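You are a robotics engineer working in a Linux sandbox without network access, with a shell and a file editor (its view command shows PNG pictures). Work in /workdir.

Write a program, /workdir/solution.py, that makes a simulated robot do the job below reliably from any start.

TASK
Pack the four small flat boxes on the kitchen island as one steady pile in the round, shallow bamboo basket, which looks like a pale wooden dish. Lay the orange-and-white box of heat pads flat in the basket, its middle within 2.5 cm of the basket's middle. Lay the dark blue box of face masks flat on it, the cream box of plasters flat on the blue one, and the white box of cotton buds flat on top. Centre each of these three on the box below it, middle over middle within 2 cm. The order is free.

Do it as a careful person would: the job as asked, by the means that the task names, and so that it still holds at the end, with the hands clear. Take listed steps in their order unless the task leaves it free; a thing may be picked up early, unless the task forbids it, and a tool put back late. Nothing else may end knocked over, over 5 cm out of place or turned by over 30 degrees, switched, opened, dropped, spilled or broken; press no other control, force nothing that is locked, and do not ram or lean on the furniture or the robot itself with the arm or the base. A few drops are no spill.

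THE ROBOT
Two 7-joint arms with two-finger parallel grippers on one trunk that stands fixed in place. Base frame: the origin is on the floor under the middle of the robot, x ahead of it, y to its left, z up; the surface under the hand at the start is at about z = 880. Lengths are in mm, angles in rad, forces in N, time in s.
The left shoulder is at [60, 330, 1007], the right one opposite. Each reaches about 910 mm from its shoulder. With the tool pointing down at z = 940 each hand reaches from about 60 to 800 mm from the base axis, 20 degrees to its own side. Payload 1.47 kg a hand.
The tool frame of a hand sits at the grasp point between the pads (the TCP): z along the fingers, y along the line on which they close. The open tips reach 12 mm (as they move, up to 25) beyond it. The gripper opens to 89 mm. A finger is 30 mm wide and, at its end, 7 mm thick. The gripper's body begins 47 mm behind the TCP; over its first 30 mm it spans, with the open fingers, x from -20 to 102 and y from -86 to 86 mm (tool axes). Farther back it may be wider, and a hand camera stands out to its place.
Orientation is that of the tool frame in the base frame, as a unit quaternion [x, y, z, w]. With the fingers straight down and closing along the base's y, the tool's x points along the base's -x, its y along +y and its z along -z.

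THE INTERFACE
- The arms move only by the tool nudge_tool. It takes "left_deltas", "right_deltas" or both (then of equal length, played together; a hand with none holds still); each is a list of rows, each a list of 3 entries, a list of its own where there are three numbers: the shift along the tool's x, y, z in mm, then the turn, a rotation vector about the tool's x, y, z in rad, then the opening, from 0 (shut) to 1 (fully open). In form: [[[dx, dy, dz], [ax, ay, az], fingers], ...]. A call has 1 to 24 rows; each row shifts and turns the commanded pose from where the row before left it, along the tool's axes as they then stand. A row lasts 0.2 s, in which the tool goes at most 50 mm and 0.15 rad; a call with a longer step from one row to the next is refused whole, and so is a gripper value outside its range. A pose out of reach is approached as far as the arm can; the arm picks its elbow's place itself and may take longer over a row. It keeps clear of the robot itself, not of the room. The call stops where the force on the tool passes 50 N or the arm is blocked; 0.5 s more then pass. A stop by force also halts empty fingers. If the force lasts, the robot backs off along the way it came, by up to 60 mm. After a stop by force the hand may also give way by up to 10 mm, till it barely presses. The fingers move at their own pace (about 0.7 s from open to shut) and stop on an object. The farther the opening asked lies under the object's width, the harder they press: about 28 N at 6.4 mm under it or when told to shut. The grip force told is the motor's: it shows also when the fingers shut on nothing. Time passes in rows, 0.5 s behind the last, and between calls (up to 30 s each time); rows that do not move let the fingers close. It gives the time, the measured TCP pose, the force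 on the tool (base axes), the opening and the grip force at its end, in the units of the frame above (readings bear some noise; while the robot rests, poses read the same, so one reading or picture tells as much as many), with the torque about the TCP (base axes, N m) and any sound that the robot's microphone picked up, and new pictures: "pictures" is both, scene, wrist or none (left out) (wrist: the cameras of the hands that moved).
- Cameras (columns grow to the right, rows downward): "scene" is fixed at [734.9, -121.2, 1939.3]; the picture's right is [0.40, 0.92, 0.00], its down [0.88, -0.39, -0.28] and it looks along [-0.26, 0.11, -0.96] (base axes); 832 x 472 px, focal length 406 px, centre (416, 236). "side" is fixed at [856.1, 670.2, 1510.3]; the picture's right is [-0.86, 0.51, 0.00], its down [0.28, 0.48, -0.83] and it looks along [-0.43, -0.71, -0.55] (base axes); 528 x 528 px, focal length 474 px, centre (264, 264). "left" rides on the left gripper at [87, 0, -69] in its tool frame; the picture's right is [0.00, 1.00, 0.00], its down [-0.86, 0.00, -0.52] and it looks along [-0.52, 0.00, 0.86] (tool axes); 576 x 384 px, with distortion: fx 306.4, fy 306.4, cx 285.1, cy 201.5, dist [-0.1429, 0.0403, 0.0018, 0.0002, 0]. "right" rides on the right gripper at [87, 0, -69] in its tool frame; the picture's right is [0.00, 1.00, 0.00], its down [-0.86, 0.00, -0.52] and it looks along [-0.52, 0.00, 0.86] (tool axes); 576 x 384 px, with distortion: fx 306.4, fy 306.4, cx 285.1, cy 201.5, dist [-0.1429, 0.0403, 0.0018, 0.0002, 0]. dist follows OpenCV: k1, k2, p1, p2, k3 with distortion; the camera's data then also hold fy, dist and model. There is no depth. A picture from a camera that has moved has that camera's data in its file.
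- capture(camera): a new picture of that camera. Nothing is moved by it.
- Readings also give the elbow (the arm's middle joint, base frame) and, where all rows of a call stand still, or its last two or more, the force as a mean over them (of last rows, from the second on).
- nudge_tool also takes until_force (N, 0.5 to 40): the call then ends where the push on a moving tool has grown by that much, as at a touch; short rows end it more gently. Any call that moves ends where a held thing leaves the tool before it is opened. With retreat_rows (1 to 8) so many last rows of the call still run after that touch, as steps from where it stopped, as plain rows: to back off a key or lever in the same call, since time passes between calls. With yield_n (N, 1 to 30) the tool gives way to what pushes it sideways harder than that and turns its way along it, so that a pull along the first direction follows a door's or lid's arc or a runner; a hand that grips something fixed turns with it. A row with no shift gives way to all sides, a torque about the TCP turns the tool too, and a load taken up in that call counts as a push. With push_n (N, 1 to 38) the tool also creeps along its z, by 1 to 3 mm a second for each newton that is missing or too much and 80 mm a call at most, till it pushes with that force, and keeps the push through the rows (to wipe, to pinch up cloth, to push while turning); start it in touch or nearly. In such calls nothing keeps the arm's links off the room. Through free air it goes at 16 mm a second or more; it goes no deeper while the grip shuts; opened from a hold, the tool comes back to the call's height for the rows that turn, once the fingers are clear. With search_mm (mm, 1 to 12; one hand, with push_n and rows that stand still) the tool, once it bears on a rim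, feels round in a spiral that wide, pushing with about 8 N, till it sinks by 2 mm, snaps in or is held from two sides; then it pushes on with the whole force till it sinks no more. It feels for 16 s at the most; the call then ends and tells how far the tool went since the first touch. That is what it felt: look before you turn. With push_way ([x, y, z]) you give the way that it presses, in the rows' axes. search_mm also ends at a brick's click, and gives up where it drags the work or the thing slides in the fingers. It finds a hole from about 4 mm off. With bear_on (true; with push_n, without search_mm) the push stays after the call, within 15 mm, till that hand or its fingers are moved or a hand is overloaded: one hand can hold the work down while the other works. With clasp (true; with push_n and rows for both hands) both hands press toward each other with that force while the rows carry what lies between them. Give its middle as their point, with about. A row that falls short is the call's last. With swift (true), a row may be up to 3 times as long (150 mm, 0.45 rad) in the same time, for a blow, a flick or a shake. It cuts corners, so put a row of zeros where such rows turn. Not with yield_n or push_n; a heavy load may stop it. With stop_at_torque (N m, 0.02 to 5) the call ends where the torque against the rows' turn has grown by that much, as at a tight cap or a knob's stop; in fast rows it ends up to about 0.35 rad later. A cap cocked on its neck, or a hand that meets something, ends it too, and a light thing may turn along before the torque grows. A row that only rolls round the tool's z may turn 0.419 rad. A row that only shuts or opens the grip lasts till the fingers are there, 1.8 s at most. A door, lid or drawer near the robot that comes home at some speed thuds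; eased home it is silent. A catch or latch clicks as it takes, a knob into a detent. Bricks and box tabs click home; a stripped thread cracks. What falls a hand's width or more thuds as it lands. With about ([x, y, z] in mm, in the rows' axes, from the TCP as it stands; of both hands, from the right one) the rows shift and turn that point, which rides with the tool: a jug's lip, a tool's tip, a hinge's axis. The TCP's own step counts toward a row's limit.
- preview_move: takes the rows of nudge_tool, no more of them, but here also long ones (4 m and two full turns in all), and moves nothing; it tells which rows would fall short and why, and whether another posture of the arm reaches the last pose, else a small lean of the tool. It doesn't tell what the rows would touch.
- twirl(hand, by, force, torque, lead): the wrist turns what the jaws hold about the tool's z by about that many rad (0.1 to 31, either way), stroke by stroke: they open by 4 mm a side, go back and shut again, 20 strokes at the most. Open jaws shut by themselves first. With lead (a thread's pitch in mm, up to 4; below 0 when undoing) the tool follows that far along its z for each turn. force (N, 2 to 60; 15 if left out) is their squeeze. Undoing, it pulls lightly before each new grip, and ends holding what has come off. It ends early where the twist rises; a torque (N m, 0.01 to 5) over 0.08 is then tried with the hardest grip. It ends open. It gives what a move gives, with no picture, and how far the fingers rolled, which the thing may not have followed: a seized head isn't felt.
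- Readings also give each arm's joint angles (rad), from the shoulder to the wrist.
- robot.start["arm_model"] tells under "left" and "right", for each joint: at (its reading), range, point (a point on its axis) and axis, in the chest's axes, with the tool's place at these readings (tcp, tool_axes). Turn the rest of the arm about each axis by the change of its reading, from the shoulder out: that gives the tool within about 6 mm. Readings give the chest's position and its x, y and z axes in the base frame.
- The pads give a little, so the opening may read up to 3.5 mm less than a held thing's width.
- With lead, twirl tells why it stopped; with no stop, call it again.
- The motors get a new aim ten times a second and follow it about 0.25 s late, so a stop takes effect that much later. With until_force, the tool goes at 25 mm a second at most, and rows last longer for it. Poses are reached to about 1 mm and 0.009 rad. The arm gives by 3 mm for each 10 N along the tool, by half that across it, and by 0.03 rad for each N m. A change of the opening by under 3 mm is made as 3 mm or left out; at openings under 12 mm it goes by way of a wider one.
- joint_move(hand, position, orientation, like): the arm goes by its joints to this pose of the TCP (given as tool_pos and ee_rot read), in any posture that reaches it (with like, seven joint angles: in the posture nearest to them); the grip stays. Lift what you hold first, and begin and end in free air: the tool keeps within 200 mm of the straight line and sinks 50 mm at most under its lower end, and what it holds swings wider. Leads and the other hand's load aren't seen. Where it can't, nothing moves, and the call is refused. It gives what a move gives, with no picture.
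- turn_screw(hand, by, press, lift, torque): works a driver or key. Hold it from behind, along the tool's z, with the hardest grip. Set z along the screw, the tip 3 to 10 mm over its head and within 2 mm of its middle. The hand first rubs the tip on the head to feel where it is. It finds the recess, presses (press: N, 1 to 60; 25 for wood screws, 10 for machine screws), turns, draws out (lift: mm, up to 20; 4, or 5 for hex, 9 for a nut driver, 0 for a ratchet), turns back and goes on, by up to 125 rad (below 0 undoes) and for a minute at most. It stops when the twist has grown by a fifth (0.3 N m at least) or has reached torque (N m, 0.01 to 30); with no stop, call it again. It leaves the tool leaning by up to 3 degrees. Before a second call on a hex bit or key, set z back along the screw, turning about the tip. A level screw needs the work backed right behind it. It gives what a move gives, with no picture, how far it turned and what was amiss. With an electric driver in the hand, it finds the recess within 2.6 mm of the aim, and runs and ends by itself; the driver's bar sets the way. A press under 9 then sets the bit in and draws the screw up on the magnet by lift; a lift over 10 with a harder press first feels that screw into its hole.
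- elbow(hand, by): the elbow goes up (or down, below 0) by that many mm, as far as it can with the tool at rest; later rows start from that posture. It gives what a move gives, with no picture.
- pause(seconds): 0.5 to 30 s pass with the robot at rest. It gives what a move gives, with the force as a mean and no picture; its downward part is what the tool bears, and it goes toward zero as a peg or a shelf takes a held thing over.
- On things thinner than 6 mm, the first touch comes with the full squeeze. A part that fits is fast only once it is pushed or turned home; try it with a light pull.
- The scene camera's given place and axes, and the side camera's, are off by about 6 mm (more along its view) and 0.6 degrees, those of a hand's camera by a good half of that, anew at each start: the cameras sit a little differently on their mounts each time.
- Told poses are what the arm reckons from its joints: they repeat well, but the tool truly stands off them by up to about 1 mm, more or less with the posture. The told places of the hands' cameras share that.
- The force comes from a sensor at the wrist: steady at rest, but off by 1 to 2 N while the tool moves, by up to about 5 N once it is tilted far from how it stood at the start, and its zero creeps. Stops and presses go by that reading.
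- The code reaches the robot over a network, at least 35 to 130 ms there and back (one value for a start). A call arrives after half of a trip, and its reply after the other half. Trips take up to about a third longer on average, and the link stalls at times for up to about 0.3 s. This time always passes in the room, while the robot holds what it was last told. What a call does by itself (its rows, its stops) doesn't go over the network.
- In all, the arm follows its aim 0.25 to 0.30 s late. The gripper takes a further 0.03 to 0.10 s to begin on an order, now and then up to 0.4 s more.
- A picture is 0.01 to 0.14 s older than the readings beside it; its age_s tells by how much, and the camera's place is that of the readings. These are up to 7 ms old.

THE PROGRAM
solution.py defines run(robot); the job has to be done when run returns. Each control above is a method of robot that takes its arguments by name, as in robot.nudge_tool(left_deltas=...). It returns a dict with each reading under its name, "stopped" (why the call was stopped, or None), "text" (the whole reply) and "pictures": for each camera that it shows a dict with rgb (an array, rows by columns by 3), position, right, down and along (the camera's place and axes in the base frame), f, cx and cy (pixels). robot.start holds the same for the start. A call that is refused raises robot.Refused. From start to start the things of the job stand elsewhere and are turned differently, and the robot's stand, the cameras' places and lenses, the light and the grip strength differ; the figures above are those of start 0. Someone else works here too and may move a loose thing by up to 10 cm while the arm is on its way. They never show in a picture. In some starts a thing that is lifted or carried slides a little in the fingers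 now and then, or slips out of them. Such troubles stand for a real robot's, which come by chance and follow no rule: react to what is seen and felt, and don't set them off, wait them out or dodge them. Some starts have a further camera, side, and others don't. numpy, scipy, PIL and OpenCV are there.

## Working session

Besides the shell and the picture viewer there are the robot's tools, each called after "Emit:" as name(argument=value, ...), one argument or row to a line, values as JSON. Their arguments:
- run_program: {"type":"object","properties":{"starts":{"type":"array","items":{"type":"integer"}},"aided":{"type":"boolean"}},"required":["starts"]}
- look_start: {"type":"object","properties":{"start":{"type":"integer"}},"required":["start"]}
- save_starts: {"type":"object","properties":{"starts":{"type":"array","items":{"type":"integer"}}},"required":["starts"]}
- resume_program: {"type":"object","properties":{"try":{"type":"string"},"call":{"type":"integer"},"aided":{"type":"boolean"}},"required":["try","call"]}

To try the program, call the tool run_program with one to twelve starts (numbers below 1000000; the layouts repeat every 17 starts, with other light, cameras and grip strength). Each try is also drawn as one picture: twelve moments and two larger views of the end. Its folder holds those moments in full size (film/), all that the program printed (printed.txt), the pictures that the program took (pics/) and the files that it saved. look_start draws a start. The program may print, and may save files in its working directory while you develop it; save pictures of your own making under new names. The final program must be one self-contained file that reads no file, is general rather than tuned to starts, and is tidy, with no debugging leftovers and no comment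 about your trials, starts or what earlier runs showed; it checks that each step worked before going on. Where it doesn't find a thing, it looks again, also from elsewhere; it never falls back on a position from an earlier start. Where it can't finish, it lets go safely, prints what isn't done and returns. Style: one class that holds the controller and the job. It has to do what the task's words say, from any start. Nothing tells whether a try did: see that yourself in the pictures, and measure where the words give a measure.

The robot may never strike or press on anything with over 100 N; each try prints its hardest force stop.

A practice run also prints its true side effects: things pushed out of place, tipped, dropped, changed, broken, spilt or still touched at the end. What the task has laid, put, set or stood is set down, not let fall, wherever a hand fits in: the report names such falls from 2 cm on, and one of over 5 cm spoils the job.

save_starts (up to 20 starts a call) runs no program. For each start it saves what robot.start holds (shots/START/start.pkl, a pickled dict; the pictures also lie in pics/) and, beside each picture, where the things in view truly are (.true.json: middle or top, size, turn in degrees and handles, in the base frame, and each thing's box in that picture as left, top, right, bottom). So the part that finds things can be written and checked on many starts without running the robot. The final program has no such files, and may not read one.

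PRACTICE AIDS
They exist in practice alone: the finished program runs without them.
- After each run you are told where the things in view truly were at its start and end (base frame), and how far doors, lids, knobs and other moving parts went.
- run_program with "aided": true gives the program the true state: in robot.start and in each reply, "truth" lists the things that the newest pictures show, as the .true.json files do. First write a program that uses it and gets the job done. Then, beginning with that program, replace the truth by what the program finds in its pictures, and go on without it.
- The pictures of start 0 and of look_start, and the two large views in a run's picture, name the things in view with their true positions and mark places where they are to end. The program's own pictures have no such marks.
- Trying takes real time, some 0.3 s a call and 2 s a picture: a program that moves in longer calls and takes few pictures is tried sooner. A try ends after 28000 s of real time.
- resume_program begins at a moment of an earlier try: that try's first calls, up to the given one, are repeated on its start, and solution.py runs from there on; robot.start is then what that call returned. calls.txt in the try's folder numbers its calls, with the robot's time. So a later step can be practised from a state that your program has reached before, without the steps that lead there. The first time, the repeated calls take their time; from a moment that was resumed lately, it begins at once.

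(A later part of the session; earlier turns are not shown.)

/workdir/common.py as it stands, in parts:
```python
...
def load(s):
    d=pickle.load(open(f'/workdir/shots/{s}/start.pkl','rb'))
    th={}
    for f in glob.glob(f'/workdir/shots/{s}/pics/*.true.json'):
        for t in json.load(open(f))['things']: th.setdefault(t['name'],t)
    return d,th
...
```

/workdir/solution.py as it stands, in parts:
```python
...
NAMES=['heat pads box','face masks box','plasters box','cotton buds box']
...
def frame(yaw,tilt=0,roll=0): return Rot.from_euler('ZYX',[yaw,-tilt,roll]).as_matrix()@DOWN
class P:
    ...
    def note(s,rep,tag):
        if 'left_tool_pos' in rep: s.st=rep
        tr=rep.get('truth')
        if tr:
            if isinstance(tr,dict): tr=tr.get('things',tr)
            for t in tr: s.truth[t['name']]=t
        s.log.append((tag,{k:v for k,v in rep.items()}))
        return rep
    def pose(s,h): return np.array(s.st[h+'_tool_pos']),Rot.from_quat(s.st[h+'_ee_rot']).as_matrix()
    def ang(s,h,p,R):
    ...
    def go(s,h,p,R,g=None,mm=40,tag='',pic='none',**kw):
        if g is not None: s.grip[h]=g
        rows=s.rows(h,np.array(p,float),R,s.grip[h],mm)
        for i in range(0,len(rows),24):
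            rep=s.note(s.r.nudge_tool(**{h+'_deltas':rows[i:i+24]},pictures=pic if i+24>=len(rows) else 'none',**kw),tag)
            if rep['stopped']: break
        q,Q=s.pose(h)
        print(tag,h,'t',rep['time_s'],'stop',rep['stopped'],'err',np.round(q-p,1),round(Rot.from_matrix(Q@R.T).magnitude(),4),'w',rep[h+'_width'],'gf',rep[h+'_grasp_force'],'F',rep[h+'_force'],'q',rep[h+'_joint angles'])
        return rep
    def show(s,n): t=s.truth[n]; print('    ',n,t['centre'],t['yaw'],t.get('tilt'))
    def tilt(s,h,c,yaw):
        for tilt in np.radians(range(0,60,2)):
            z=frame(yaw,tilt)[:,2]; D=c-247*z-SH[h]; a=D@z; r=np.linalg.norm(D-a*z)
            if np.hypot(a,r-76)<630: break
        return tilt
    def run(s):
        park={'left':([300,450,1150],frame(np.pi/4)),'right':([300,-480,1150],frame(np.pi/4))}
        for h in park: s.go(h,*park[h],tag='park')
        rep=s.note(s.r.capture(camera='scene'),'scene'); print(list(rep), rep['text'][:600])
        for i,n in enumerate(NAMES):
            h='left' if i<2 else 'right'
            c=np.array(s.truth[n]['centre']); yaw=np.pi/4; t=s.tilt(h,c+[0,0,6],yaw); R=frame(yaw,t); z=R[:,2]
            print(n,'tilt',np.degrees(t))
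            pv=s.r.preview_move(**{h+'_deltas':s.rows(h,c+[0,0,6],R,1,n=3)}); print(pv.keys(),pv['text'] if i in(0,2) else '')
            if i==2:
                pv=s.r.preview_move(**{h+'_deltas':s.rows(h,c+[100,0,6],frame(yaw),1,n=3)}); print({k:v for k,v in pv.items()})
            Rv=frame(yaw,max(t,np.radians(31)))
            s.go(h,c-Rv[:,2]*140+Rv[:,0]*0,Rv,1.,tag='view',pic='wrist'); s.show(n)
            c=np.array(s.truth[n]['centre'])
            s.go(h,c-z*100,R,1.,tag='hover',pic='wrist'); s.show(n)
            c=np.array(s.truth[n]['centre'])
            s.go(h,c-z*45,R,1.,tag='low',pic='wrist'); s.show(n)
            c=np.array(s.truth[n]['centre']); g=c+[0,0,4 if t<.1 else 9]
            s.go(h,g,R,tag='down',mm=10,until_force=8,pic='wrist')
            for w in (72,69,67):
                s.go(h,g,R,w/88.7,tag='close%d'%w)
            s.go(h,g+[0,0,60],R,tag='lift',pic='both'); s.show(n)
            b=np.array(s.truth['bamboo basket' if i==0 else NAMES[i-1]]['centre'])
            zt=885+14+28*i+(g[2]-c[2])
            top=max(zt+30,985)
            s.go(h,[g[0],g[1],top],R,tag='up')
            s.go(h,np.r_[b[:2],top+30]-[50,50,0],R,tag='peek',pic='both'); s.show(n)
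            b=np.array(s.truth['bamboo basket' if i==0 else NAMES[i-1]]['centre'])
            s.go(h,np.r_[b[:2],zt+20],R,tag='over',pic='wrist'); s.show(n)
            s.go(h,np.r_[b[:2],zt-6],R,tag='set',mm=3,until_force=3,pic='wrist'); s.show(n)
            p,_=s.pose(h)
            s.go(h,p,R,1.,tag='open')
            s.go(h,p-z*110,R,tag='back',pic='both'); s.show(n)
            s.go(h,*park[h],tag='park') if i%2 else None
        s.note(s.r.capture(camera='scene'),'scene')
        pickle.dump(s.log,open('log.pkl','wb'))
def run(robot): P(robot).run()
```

```bash
cd /workdir; ls runs/003_start15 runs/003_start15/pics | head -40; cut -c1-230 runs/003_start15/printed.txt | head -100
```

```text
runs/003_start15:
calls.txt
film
film.png
log.pkl
pics
printed.txt
solution.py

runs/003_start15/pics:
000_left.json
000_left.png
000_right.json
000_right.png
000_scene.json
000_scene.png
000_side.json
000_side.png
006_scene.json
006_scene.png
008_left.json
008_left.png
009_left.json
009_left.png
010_left.json
010_left.png
012_left.json
012_left.png
017_left.json
017_left.png
017_scene.json
017_scene.png
019_left.json
019_left.png
019_scene.json
019_scene.png
020_left.json
020_left.png
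021_left.json
021_left.png
park left t 7.8 stop None err [ 0.2  0.1 -0.3] 0.0045 w 88.8 gf 0.0 F [-0.5, 0.1, -0.4] q [-0.188, -0.667, -0.161, 2.082, -0.098, 1.716, 0.456]
park right t 12.4 stop None err [ 0. -1. -1.] 0.0083 w 88.8 gf 0.0 F [-0.2, -0.4, -0.3] q [0.105, -0.681, -0.394, 2.042, -0.239, 1.74, -1.037]
['stopped', 'text', 'taken', 'truth', 'pictures'] taken
heat pads box tilt 0.0
dict_keys(['stopped', 'text', 'every row is in reach', 'truth', 'pictures']) every row is in reach
view left t 15.0 stop None err [-1.1 -0.2 -0.9] 0.0041 w 88.8 gf 0.0 F [-0.5, -0.2, 0.0] q [-0.136, -0.85, 0.913, 2.428, 0.115, 1.218, 1.358]
     heat pads box [370.0, 175.0, 894.0] 135.0 0
hover left t 16.6 stop None err [0.7 0.  0.9] 0.0071 w 88.8 gf 0.1 F [-0.3, -0.1, 0.4] q [-0.178, -0.515, 0.543, 2.37, 0.269, 1.237, 0.997]
     heat pads box [370.0, 175.0, 894.0] 135.0 0
low left t 17.6 stop None err [-0.3 -0.6  0.1] 0.0053 w 88.8 gf 0.0 F [-0.2, 0.0, 0.2] q [-0.171, -0.468, 0.586, 2.496, 0.288, 1.061, 1.011]
     heat pads box [370.0, 175.0, 894.0] 135.0 0
down left t 19.8 stop None err [-0.5  0.6 -0.5] 0.0042 w 88.8 gf 0.0 F [-0.4, 0.7, -0.1] q [-0.173, -0.401, 0.618, 2.578, 0.293, 0.915, 1.011]
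close72 left t 20.6 stop None err [ 0.5 -0.4  0. ] 0.0029 w 72.0 gf 0.2 F [-0.3, 0.5, 0.3] q [-0.175, -0.394, 0.623, 2.571, 0.288, 0.918, 1.018]
close69 left t 21.9 stop None err [0.1 0.1 1. ] 0.0021 w 69.1 gf 9.8 F [0.4, -1.2, 1.7] q [-0.175, -0.4, 0.621, 2.571, 0.29, 0.922, 1.016]
close67 left t 23.1 stop None err [0.2 0.1 0.9] 0.0021 w 69.6 gf 6.7 F [-1.0, -0.1, 4.9] q [-0.175, -0.398, 0.621, 2.571, 0.288, 0.92, 1.018]
lift left t 24.1 stop None err [-0.5 -0.7 -1.1] 0.0076 w 69.1 gf 6.7 F [-0.1, 0.0, -0.7] q [-0.162, -0.487, 0.567, 2.461, 0.278, 1.117, 1.012]
     heat pads box [369.0, 174.0, 952.0] 135.0 0
up left t 24.9 stop None err [ 0.4  0.3 -0.3] 0.0051 w 69.1 gf 6.7 F [-0.2, -0.1, -0.8] q [-0.162, -0.506, 0.538, 2.396, 0.271, 1.204, 1.004]
peek left t 27.4 stop None err [-1.3 -0.3  0.5] 0.0062 w 69.1 gf 6.8 F [0.0, 0.1, -0.7] q [-0.003, 0.417, 0.756, 1.473, -0.29, 1.367, 1.55]
     heat pads box [535.0, 14.0, 1011.0] 135.0 0
over left t 29.6 stop None err [0.3 0.2 0.1] 0.0005 w 69.1 gf 6.7 F [-0.1, 0.0, -0.6] q [-0.087, 0.543, 0.71, 1.569, -0.375, 1.169, 1.485]
     heat pads box [587.0, 64.0, 918.0] 135.0 0
set left t 31.9 stop stopped in row 9 (left hand): the force on the tool changed by as much as was asked; the commanded pose now lies on the row's line, as far along as the tool got err [ 0.2 -1.2  6.5] 0.0005 w 69.6 gf 6.3 F [0.1
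     heat pads box [587.0, 63.0, 899.0] 135.0 0
open left t 33.6 stop None err [-0.4  0.8 -0.7] 0.0005 w 88.8 gf 0.1 F [-0.5, 0.2, -0.1] q [-0.082, 0.56, 0.695, 1.602, -0.387, 1.121, 1.496]
back left t 34.8 stop None err [ 0.3  0.1 -0.7] 0.0005 w 88.8 gf 0.2 F [0.1, 0.1, -0.2] q [-0.044, 0.49, 0.703, 1.367, -0.314, 1.396, 1.443]
     heat pads box [587.0, 63.0, 899.0] 135.0 0
face masks box tilt 0.0
dict_keys(['stopped', 'text', 'every row is in reach', 'truth', 'pictures']) 
view left t 37.0 stop None err [0.5 0.4 0.4] 0.0056 w 88.8 gf 0.0 F [-0.3, 0.0, 0.0] q [-0.227, -0.733, 0.492, 2.613, -0.155, 0.892, 1.07]
     face masks box [464.0, 348.0, 894.0] 135.0 0
hover left t 38.6 stop None err [-0.1 -0.5  0.4] 0.004 w 88.8 gf 0.1 F [-0.4, 0.0, 0.3] q [-0.267, -0.239, 0.204, 2.208, 0.052, 1.171, 0.693]
     face masks box [464.0, 348.0, 894.0] 135.0 0
low left t 39.6 stop None err [0.1 0.1 0.1] 0.006 w 88.8 gf 0.1 F [-0.2, 0.2, 0.0] q [-0.264, -0.187, 0.211, 2.321, 0.04, 1.005, 0.71]
     face masks box [464.0, 348.0, 894.0] 135.0 0
down left t 41.8 stop None err [ 0.   0.7 -0.1] 0.0049 w 88.8 gf 0.1 F [-0.1, 0.4, -0.3] q [-0.262, -0.129, 0.213, 2.391, 0.037, 0.874, 0.707]
close72 left t 43.1 stop None err [ 0.4 -0.2  0. ] 0.0053 w 72.0 gf 0.1 F [-0.3, 0.2, -0.2] q [-0.262, -0.127, 0.215, 2.389, 0.037, 0.874, 0.717]
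close69 left t 43.9 stop None err [ 0.  -0.6  1. ] 0.0079 w 70.1 gf 2.2 F [0.7, 0.5, 0.7] q [-0.262, -0.129, 0.216, 2.388, 0.03, 0.881, 0.726]
close67 left t 45.2 stop None err [ 0.  -0.2  1. ] 0.0087 w 69.1 gf 9.2 F [-1.0, -1.2, 4.3] q [-0.262, -0.127, 0.213, 2.386, 0.037, 0.883, 0.703]
lift left t 46.2 stop None err [-1.3  0.7 -2. ] 0.0045 w 69.1 gf 7.8 F [-0.2, 0.1, -0.6] q [-0.26, -0.208, 0.201, 2.29, 0.051, 1.059, 0.698]
     face masks box [463.0, 349.0, 951.0] 135.0 0
up left t 47.0 stop None err [ 0.4 -0.3 -0.3] 0.0045 w 69.1 gf 8.3 F [-0.2, -0.1, -0.8] q [-0.257, -0.234, 0.199, 2.231, 0.047, 1.138, 0.702]
peek left t 49.5 stop None err [ 0.6 -0.5  0.5] 0.0021 w 69.1 gf 8.8 F [-0.4, -0.2, -0.1] q [0.169, 0.377, 0.525, 1.464, -0.188, 1.351, 1.492]
     face masks box [537.0, 13.0, 1004.0] 135.0 0
over left t 51.0 stop None err [ 0.2  0.8 -0.4] 0.0021 w 69.1 gf 8.0 F [0.1, 0.7, -0.9] q [0.099, 0.463, 0.466, 1.522, -0.216, 1.21, 1.389]
     face masks box [587.0, 64.0, 940.0] 135.0 0
set left t 53.0 stop stopped in row 7 (left hand): the force on the tool changed by as much as was asked; the commanded pose now lies on the row's line, as far along as the tool got err [ 0.6 -0.4 12.5] 0.0021 w 69.1 gf 8.6 F [-0.
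     face masks box [587.0, 63.0, 927.0] 135.0 0
open left t 54.3 stop None err [0.1 0.  0. ] 0.0021 w 88.8 gf 0.0 F [-0.3, 0.4, 0.0] q [0.075, 0.48, 0.499, 1.545, -0.243, 1.18, 1.407]
back left t 55.5 stop None err [-1.1  1.2  0. ] 0.0021 w 88.8 gf 0.1 F [0.1, 0.1, -0.8] q [0.115, 0.45, 0.496, 1.264, -0.209, 1.478, 1.377]
     face masks box [587.0, 63.0, 927.0] 135.0 0
park left t 59.4 stop None err [ 0.4 -0.3 -3. ] 0.0063 w 88.8 gf 0.0 F [-0.1, 0.1, 0.3] q [-0.323, -0.66, -0.086, 2.093, -0.047, 1.703, 0.389]
plasters box tilt 40.0
dict_keys(['stopped', 'text', 'every row is in reach', 'truth', 'pictures']) every row is in reach
{'stopped': None, 'text': 'right hand would fall short: row 3 (row 3: the arm is stretched; short by 257.0 mm and 0.0 rad; no clear posture reaches the last pose from here)', 'right hand would fall short': 'row 3 (row 3: the arm i
view right t 63.9 stop None err [-0.2  0.3  1.1] 0.0027 w 88.8 gf 0.1 F [-0.7, 0.5, 0.2] q [0.227, 0.63, -0.255, 1.295, 0.838, 0.841, -1.182]
     plasters box [861.0, -153.0, 894.0] 135.0 0
hover right t 64.9 stop None err [-0.4 -0.1  1.6] 0.0068 w 88.8 gf 0.0 F [-0.4, 0.9, 0.3] q [0.253, 0.733, -0.271, 1.22, 0.887, 0.813, -1.194]
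     plasters box [861.0, -153.0, 894.0] 135.0 0
low right t 65.9 stop None err [-0.   0.3 -1.4] 0.0036 w 88.8 gf 0.0 F [-0.6, 0.7, 0.5] q [0.251, 0.901, -0.243, 1.059, 0.883, 0.78, -1.148]
     plasters box [861.0, -153.0, 894.0] 135.0 0
down right t 68.7 stop None err [ 0.9  0.3 -1.1] 0.0045 w 88.8 gf 0.0 F [-0.5, 1.2, -0.1] q [0.244, 1.063, -0.237, 0.85, 0.857, 0.798, -1.072]
close72 right t 70.0 stop None err [-0.1 -0.6  1.8] 0.0058 w 72.0 gf 0.2 F [-0.4, 0.7, 2.6] q [0.243, 1.056, -0.236, 0.853, 0.855, 0.803, -1.082]
close69 right t 71.3 stop None err [-0.6  0.   2.6] 0.0041 w 69.1 gf 10.4 F [-2.8, -0.8, 5.7] q [0.248, 1.049, -0.237, 0.867, 0.859, 0.792, -1.079]
close67 right t 72.5 stop None err [-0.2  0.1  2.5] 0.0054 w 69.6 gf 9.1 F [-3.5, -0.8, 7.7] q [0.246, 1.052, -0.236, 0.862, 0.857, 0.792, -1.079]
lift right t 73.7 stop None err [ 0.4  0.9 -6.4] 0.0113 w 69.1 gf 8.5 F [-0.4, 0.8, -0.1] q [0.229, 1.042, -0.255, 0.74, 0.796, 0.916, -0.983]
     plasters box [861.0, -152.0, 943.0] 135.0 2
up right t 74.5 stop None err [ 0.2 -0.6 -3.7] 0.009 w 69.1 gf 8.6 F [-0.2, 0.7, -1.7] q [0.215, 1.04, -0.262, 0.653, 0.766, 0.986, -0.916]
peek right t 77.0 stop None err [-0.4  0.   0.9] 0.0095 w 69.1 gf 8.5 F [-0.3, 0.7, -0.4] q [0.878, -0.019, -0.25, 2.199, 0.34, 0.276, -0.457]
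     plasters box [537.0, 14.0, 1008.0] 135.0 7
over right t 78.4 stop None err [ 0.6  0.1 -0.6] 0.003 w 69.1 gf 8.2 F [-0.6, 0.9, -0.5] q [0.888, 0.271, -0.248, 1.953, 0.565, 0.265, -0.613]
     plasters box [588.0, 64.0, 966.0] 135.0 6
set right t 80.0 stop stopped in row 5 (right hand): the force on the tool changed by as much as was asked; the commanded pose now lies on the row's line, as far along as the tool got err [-0.1 -0.4 18. ] 0.0056 w 69.1 gf 8.0 F [-
     plasters box [587.0, 63.0, 960.0] 135.0 2
open right t 81.3 stop None err [0.  0.2 0.1] 0.0058 w 88.8 gf 0.1 F [-0.5, 0.7, 0.3] q [0.885, 0.279, -0.239, 1.962, 0.574, 0.244, -0.611]
back right t 82.5 stop None err [-0.7 -0.3 -0.9] 0.0101 w 88.8 gf 0.1 F [-0.7, 0.4, -0.1] q [0.949, -0.061, -0.333, 2.138, 0.227, 0.386, -0.354]
     plasters box [588.0, 64.0, 955.0] 135.0 0
cotton buds box tilt 2.0
dict_keys(['stopped', 'text', 'every row is in reach', 'truth', 'pictures']) 
view right t 85.1 stop None err [ 2.3  0.5 -0.1] 0.0074 w 88.8 gf 0.0 F [-0.6, 0.3, 0.0] q [0.504, 0.356, -0.627, 1.662, 0.777, 0.942, -1.234]
     cotton buds box [748.0, -225.0, 894.0] 135.0 0
hover right t 86.7 stop None err [-2.4 -2.1  0.3] 0.0147 w 88.8 gf 0.0 F [-0.4, 0.3, 0.9] q [0.267, 1.03, -0.572, 0.456, 0.524, 1.684, -0.75]
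     cotton buds box [748.0, -225.0, 894.0] 135.0 0
low right t 87.8 stop None err [-0.3  0.7 -0.2] 0.0051 w 88.8 gf 0.2 F [-0.2, -0.2, -0.1] q [0.379, 0.97, -0.593, 0.759, 0.504, 1.485, -0.81]
     cotton buds box [748.0, -225.0, 894.0] 135.0 0
down right t 90.2 stop None err [0.3 0.3 0.6] 0.0076 w 88.8 gf 0.0 F [-0.1, 0.2, 0.3] q [0.415, 0.963, -0.585, 0.904, 0.51, 1.358, -0.838]
close72 right t 91.5 stop None err [0.3 1.  1.8] 0.0051 w 72.0 gf 0.5 F [-0.2, 0.3, 2.6] q [0.41, 0.974, -0.585, 0.878, 0.504, 1.375, -0.822]
close69 right t 92.7 stop None err [ 0.8 -0.4  2.8] 0.0015 w 69.1 gf 10.9 F [-0.2, -0.3, 6.4] q [0.407, 0.972, -0.583, 0.876, 0.506, 1.377, -0.826]
close67 right t 94.0 stop None err [ 0.7 -0.4  2.8] 0.0042 w 69.1 gf 9.1 F [0.3, 0.1, 8.5] q [0.408, 0.967, -0.583, 0.887, 0.506, 1.368, -0.829]
lift right t 95.0 stop None err [-2.1  0.  -8. ] 0.01 w 69.1 gf 7.8 F [-0.1, -0.3, -0.7] q [0.351, 0.969, -0.562, 0.717, 0.487, 1.518, -0.798]
     cotton buds box [745.0, -225.0, 943.0] 135.0 1
up right t 95.8 stop None err [ -1.9  -0.2 -41.9] 0.007 w 69.1 gf 9.2 F [-0.4, -0.3, -0.5] q [0.248, 1.077, -0.515, 0.407, 0.48, 1.682, -0.737]
peek right t 98.3 stop None err [ 0.8 -0.8 -0.4] 0.0057 w 69.1 gf 8.4 F [0.1, -0.6, -0.8] q [1.211, 0.478, -0.819, 1.333, 0.353, 1.44, -0.37]
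     cotton buds box [538.0, 13.0, 1021.0] 135.0 1
over right t 99.5 stop None err [-0.5  1.   1.7] 0.0037 w 69.1 gf 9.0 F [-0.3, -0.7, 2.3] q [0.983, 0.787, -0.7, 0.922, 0.489, 1.536, -0.346]
     cotton buds box [586.0, 65.0, 983.0] 135.0 0
set right t 100.6 stop stopped in row 2 (right hand): the force on the tool changed by as much as was asked; the commanded pose now lies on the row's line, as far along as the tool got err [-0.6  1.1 27.7] 0.0056 w 69.1 gf 9.2 F [
     cotton buds box [586.0, 65.0, 983.0] 135.0 0
open right t 101.9 stop None err [-0.2  0.  -0.8] 0.009 w 88.8 gf 0.0 F [-0.4, 0.2, 0.2] q [0.986, 0.782, -0.7, 0.934, 0.487, 1.527, -0.337]
back right t 103.1 stop None err [  1.2   0.4 -49.4] 0.0084 w 88.8 gf 0.0 F [-0.4, 0.2, 0.1] q [0.761, 0.946, -0.62, 0.368, 0.52, 1.848, -0.243]
```

View /workdir/runs/003_start15/film.png

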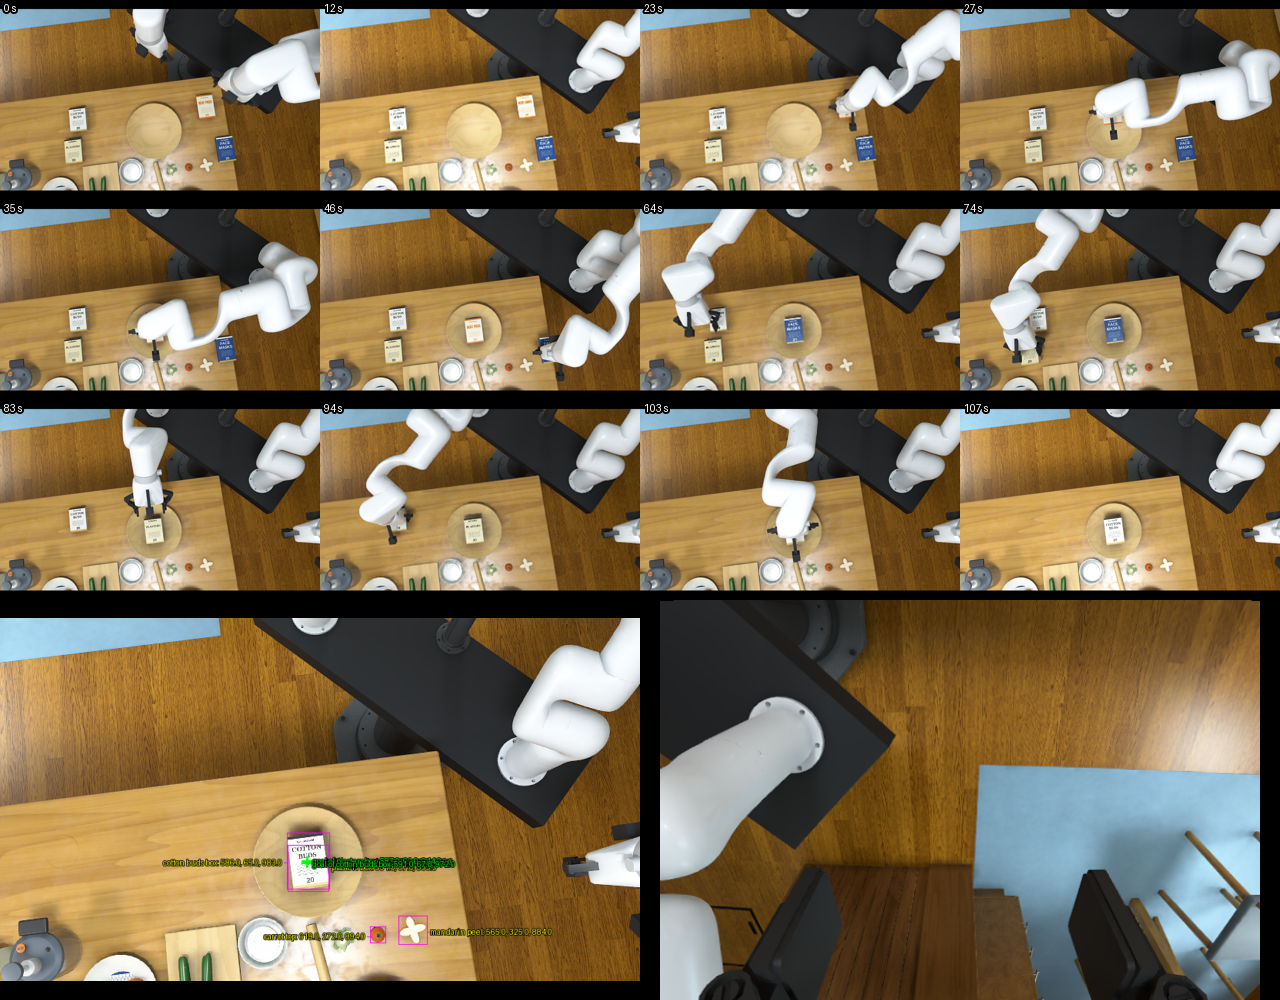

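```bash
cd /workdir; cat > sheet.py <<'E'
import sys,pickle,cv2,numpy as np
def sheet(ims,path,cols=3,size=(576,384),labels=None):
    out=[]
    for k,i in enumerate(ims):
        i=cv2.resize(i,size,interpolation=cv2.INTER_AREA).copy()
        if labels: cv2.putText(i,labels[k],(5,18),0,.6,(0,255,0),2)
        out.append(i)
    while len(out)%cols: out.append(np.zeros_like(out[0]))
    cv2.imwrite(path,np.vstack([np.hstack(out[i:i+cols]) for i in range(0,len(out),cols)])[...,::-1])
E
python3 - <<'E'
from sheet import *
log=pickle.load(open('runs/003_start15/log.pkl','rb'))
ims=[];lb=[]
for tag,r in log:
    for c,p in r.get('pictures',{}).items():
        if c in('left','right') and tag in('view','hover','low','lift','peek','over'): ims.append(p['rgb']);lb.append(tag+' '+c)
print(len(ims))
sheet(ims[6:18],'viz/a.png',cols=3,size=(480,320),labels=lb[6:18])
E
```

```text
24
```

View /workdir/viz/a.png

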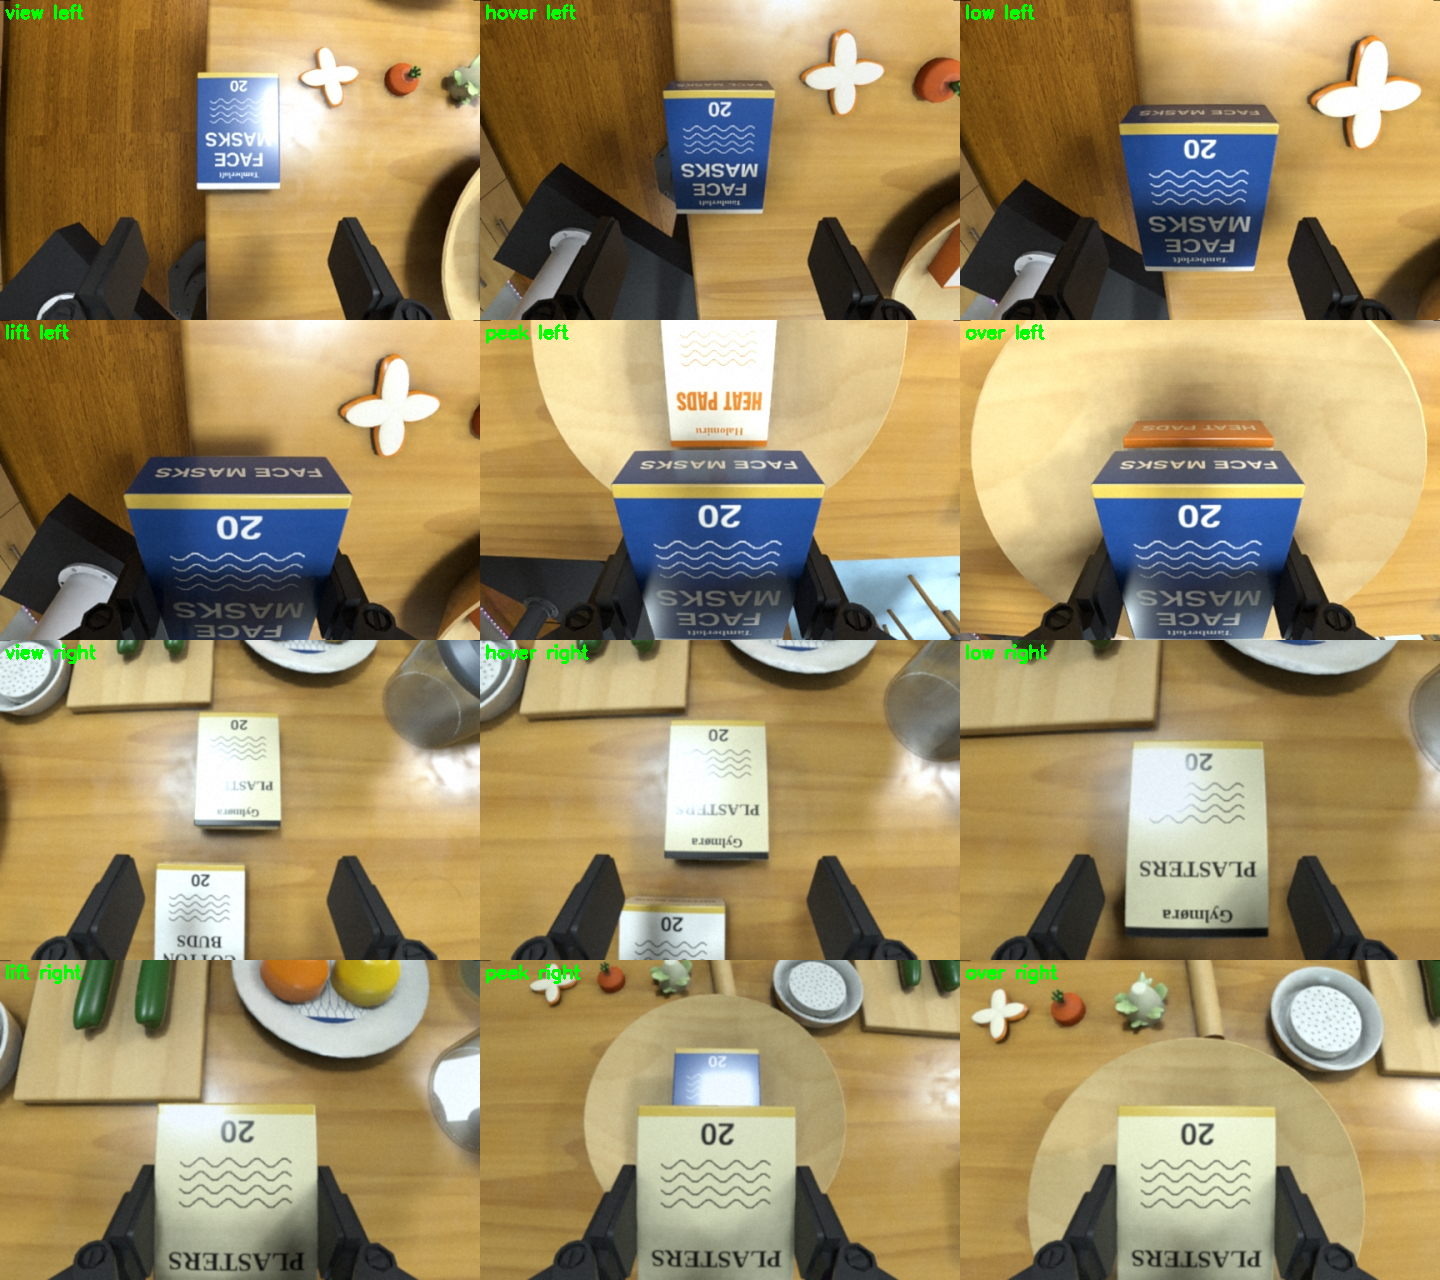

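```bash
cd /workdir; python3 - <<'E'
s=open('solution.py').read()
a=s.index("        print(tag,h,'t'"); b=s.index("        return rep\n    def show")
s=s[:a]+"""        if rep['stopped'] and tag!='set' or np.linalg.norm(q-p)>4 and tag!='set' or tag in('close',): print(tag,h,'t',rep['time_s'],'stop',rep['stopped'],'err',np.round(q-p,1),'w',rep[h+'_width'],'gf',rep[h+'_grasp_force'],'F',rep[h+'_force'])
        s.watch(h,tag,rep)
"""+s[b:]
a=s.index("    def show"); b=s.index("    def tilt")
s=s[:a]+"""    held=None; last=None
    def watch(s,h,tag,rep):
        if s.last is None: s.last={}
        for n,t in s.truth.items():
            if 'centre' not in t: continue
            c=np.array(t['centre'])
            if n==s.held:
                p,R=s.pose(h); print('     held',tag,rep['time_s'],np.round(R.T@(c-p)),t['yaw'],t.get('tilt'),'w',rep[h+'_width'],rep[h+'_grasp_force'],'z',c[2])
            elif n in s.last and np.linalg.norm(c-s.last[n])>2: print('  MOVED',n,tag,rep['time_s'],s.last[n],c,t['yaw'],t.get('tilt'))
            s.last[n]=c
        extra=[k for k in rep if 'sound' in k.lower()]
        if extra: print('  SOUND',tag,[(k,rep[k]) for k in extra])
"""+s[b:]
a=s.index("    def run(s)")
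s=s[:a]+"""    def run(s):
        park={'left':([300,450,1150],frame(np.pi/4)),'right':([300,-480,1150],frame(np.pi/4))}
        for h in park: s.go(h,*park[h],tag='park')
        rep=s.note(s.r.capture(camera='scene'),'scene')
        for i,n in enumerate(NAMES):
            h='left' if i<2 else 'right'
            def plan():
                c=np.array(s.truth[n]['centre']); yaw=np.radians((s.truth[n]['yaw']-90+45)%180-45)
                t=s.tilt(h,c+[0,0,50],yaw); R=frame(yaw,t); return c,yaw,t,R,R[:,2]
            c,yaw,t,R,z=plan()
            print(n,'tilt',np.degrees(t))
            Rv=frame(yaw,max(t,np.radians(31)))
            s.go(h,c-Rv[:,2]*140+Rv[:,0]*0,Rv,1.,tag='view',pic='wrist')
            c,yaw,t,R,z=plan()
            s.go(h,c-z*100,R,1.,tag='hover',pic='wrist')
            c,yaw,t,R,z=plan()
            s.go(h,c-z*50,R,1.,tag='low',pic='wrist')
            c,yaw,t,R,z=plan()
            g=np.r_[c[:2],882+18.7*np.cos(t)+15*np.sin(t)]
            s.go(h,g,R,tag='down',mm=10,until_force=8)
            s.held=n
            s.go(h,g,R,62/88.7,tag='close',pic='wrist')
            s.go(h,g+[0,0,40],R,tag='lift',pic='wrist')
            b=np.array(s.truth['bamboo basket' if i==0 else NAMES[i-1]]['centre'])
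            zt=885+14+28*i+(g[2]-c[2])
            top=max(zt+30,975)
            s.go(h,[g[0]-20,g[1],top],R,tag='up')
            s.go(h,np.r_[b[:2],top+10]-[70,70,0],R,tag='peek',pic='both')
            b=np.array(s.truth['bamboo basket' if i==0 else NAMES[i-1]]['centre'])
            s.go(h,np.r_[b[:2],top],R,tag='over',pic='wrist')
            s.go(h,np.r_[b[:2],zt-6],R,tag='set',mm=3,until_force=3)
            p,_=s.pose(h)
            s.go(h,p,R,1.,tag='open')
            s.held=None
            s.go(h,p+[0,0,35],R,tag='rise')
            Rv=frame(yaw,np.radians(31))
            s.go(h,np.r_[b[:2],zt]-Rv[:,2]*120,Rv,tag='back',pic='wrist')
            s.go(h,*park[h],tag='park') if i%2 else None
        s.note(s.r.capture(camera='scene'),'scene')
        pickle.dump(s.log,open('log.pkl','wb'))
def run(robot): P(robot).run()
"""
open('solution.py','w').write(s)
E
```

```text
(no output)
```

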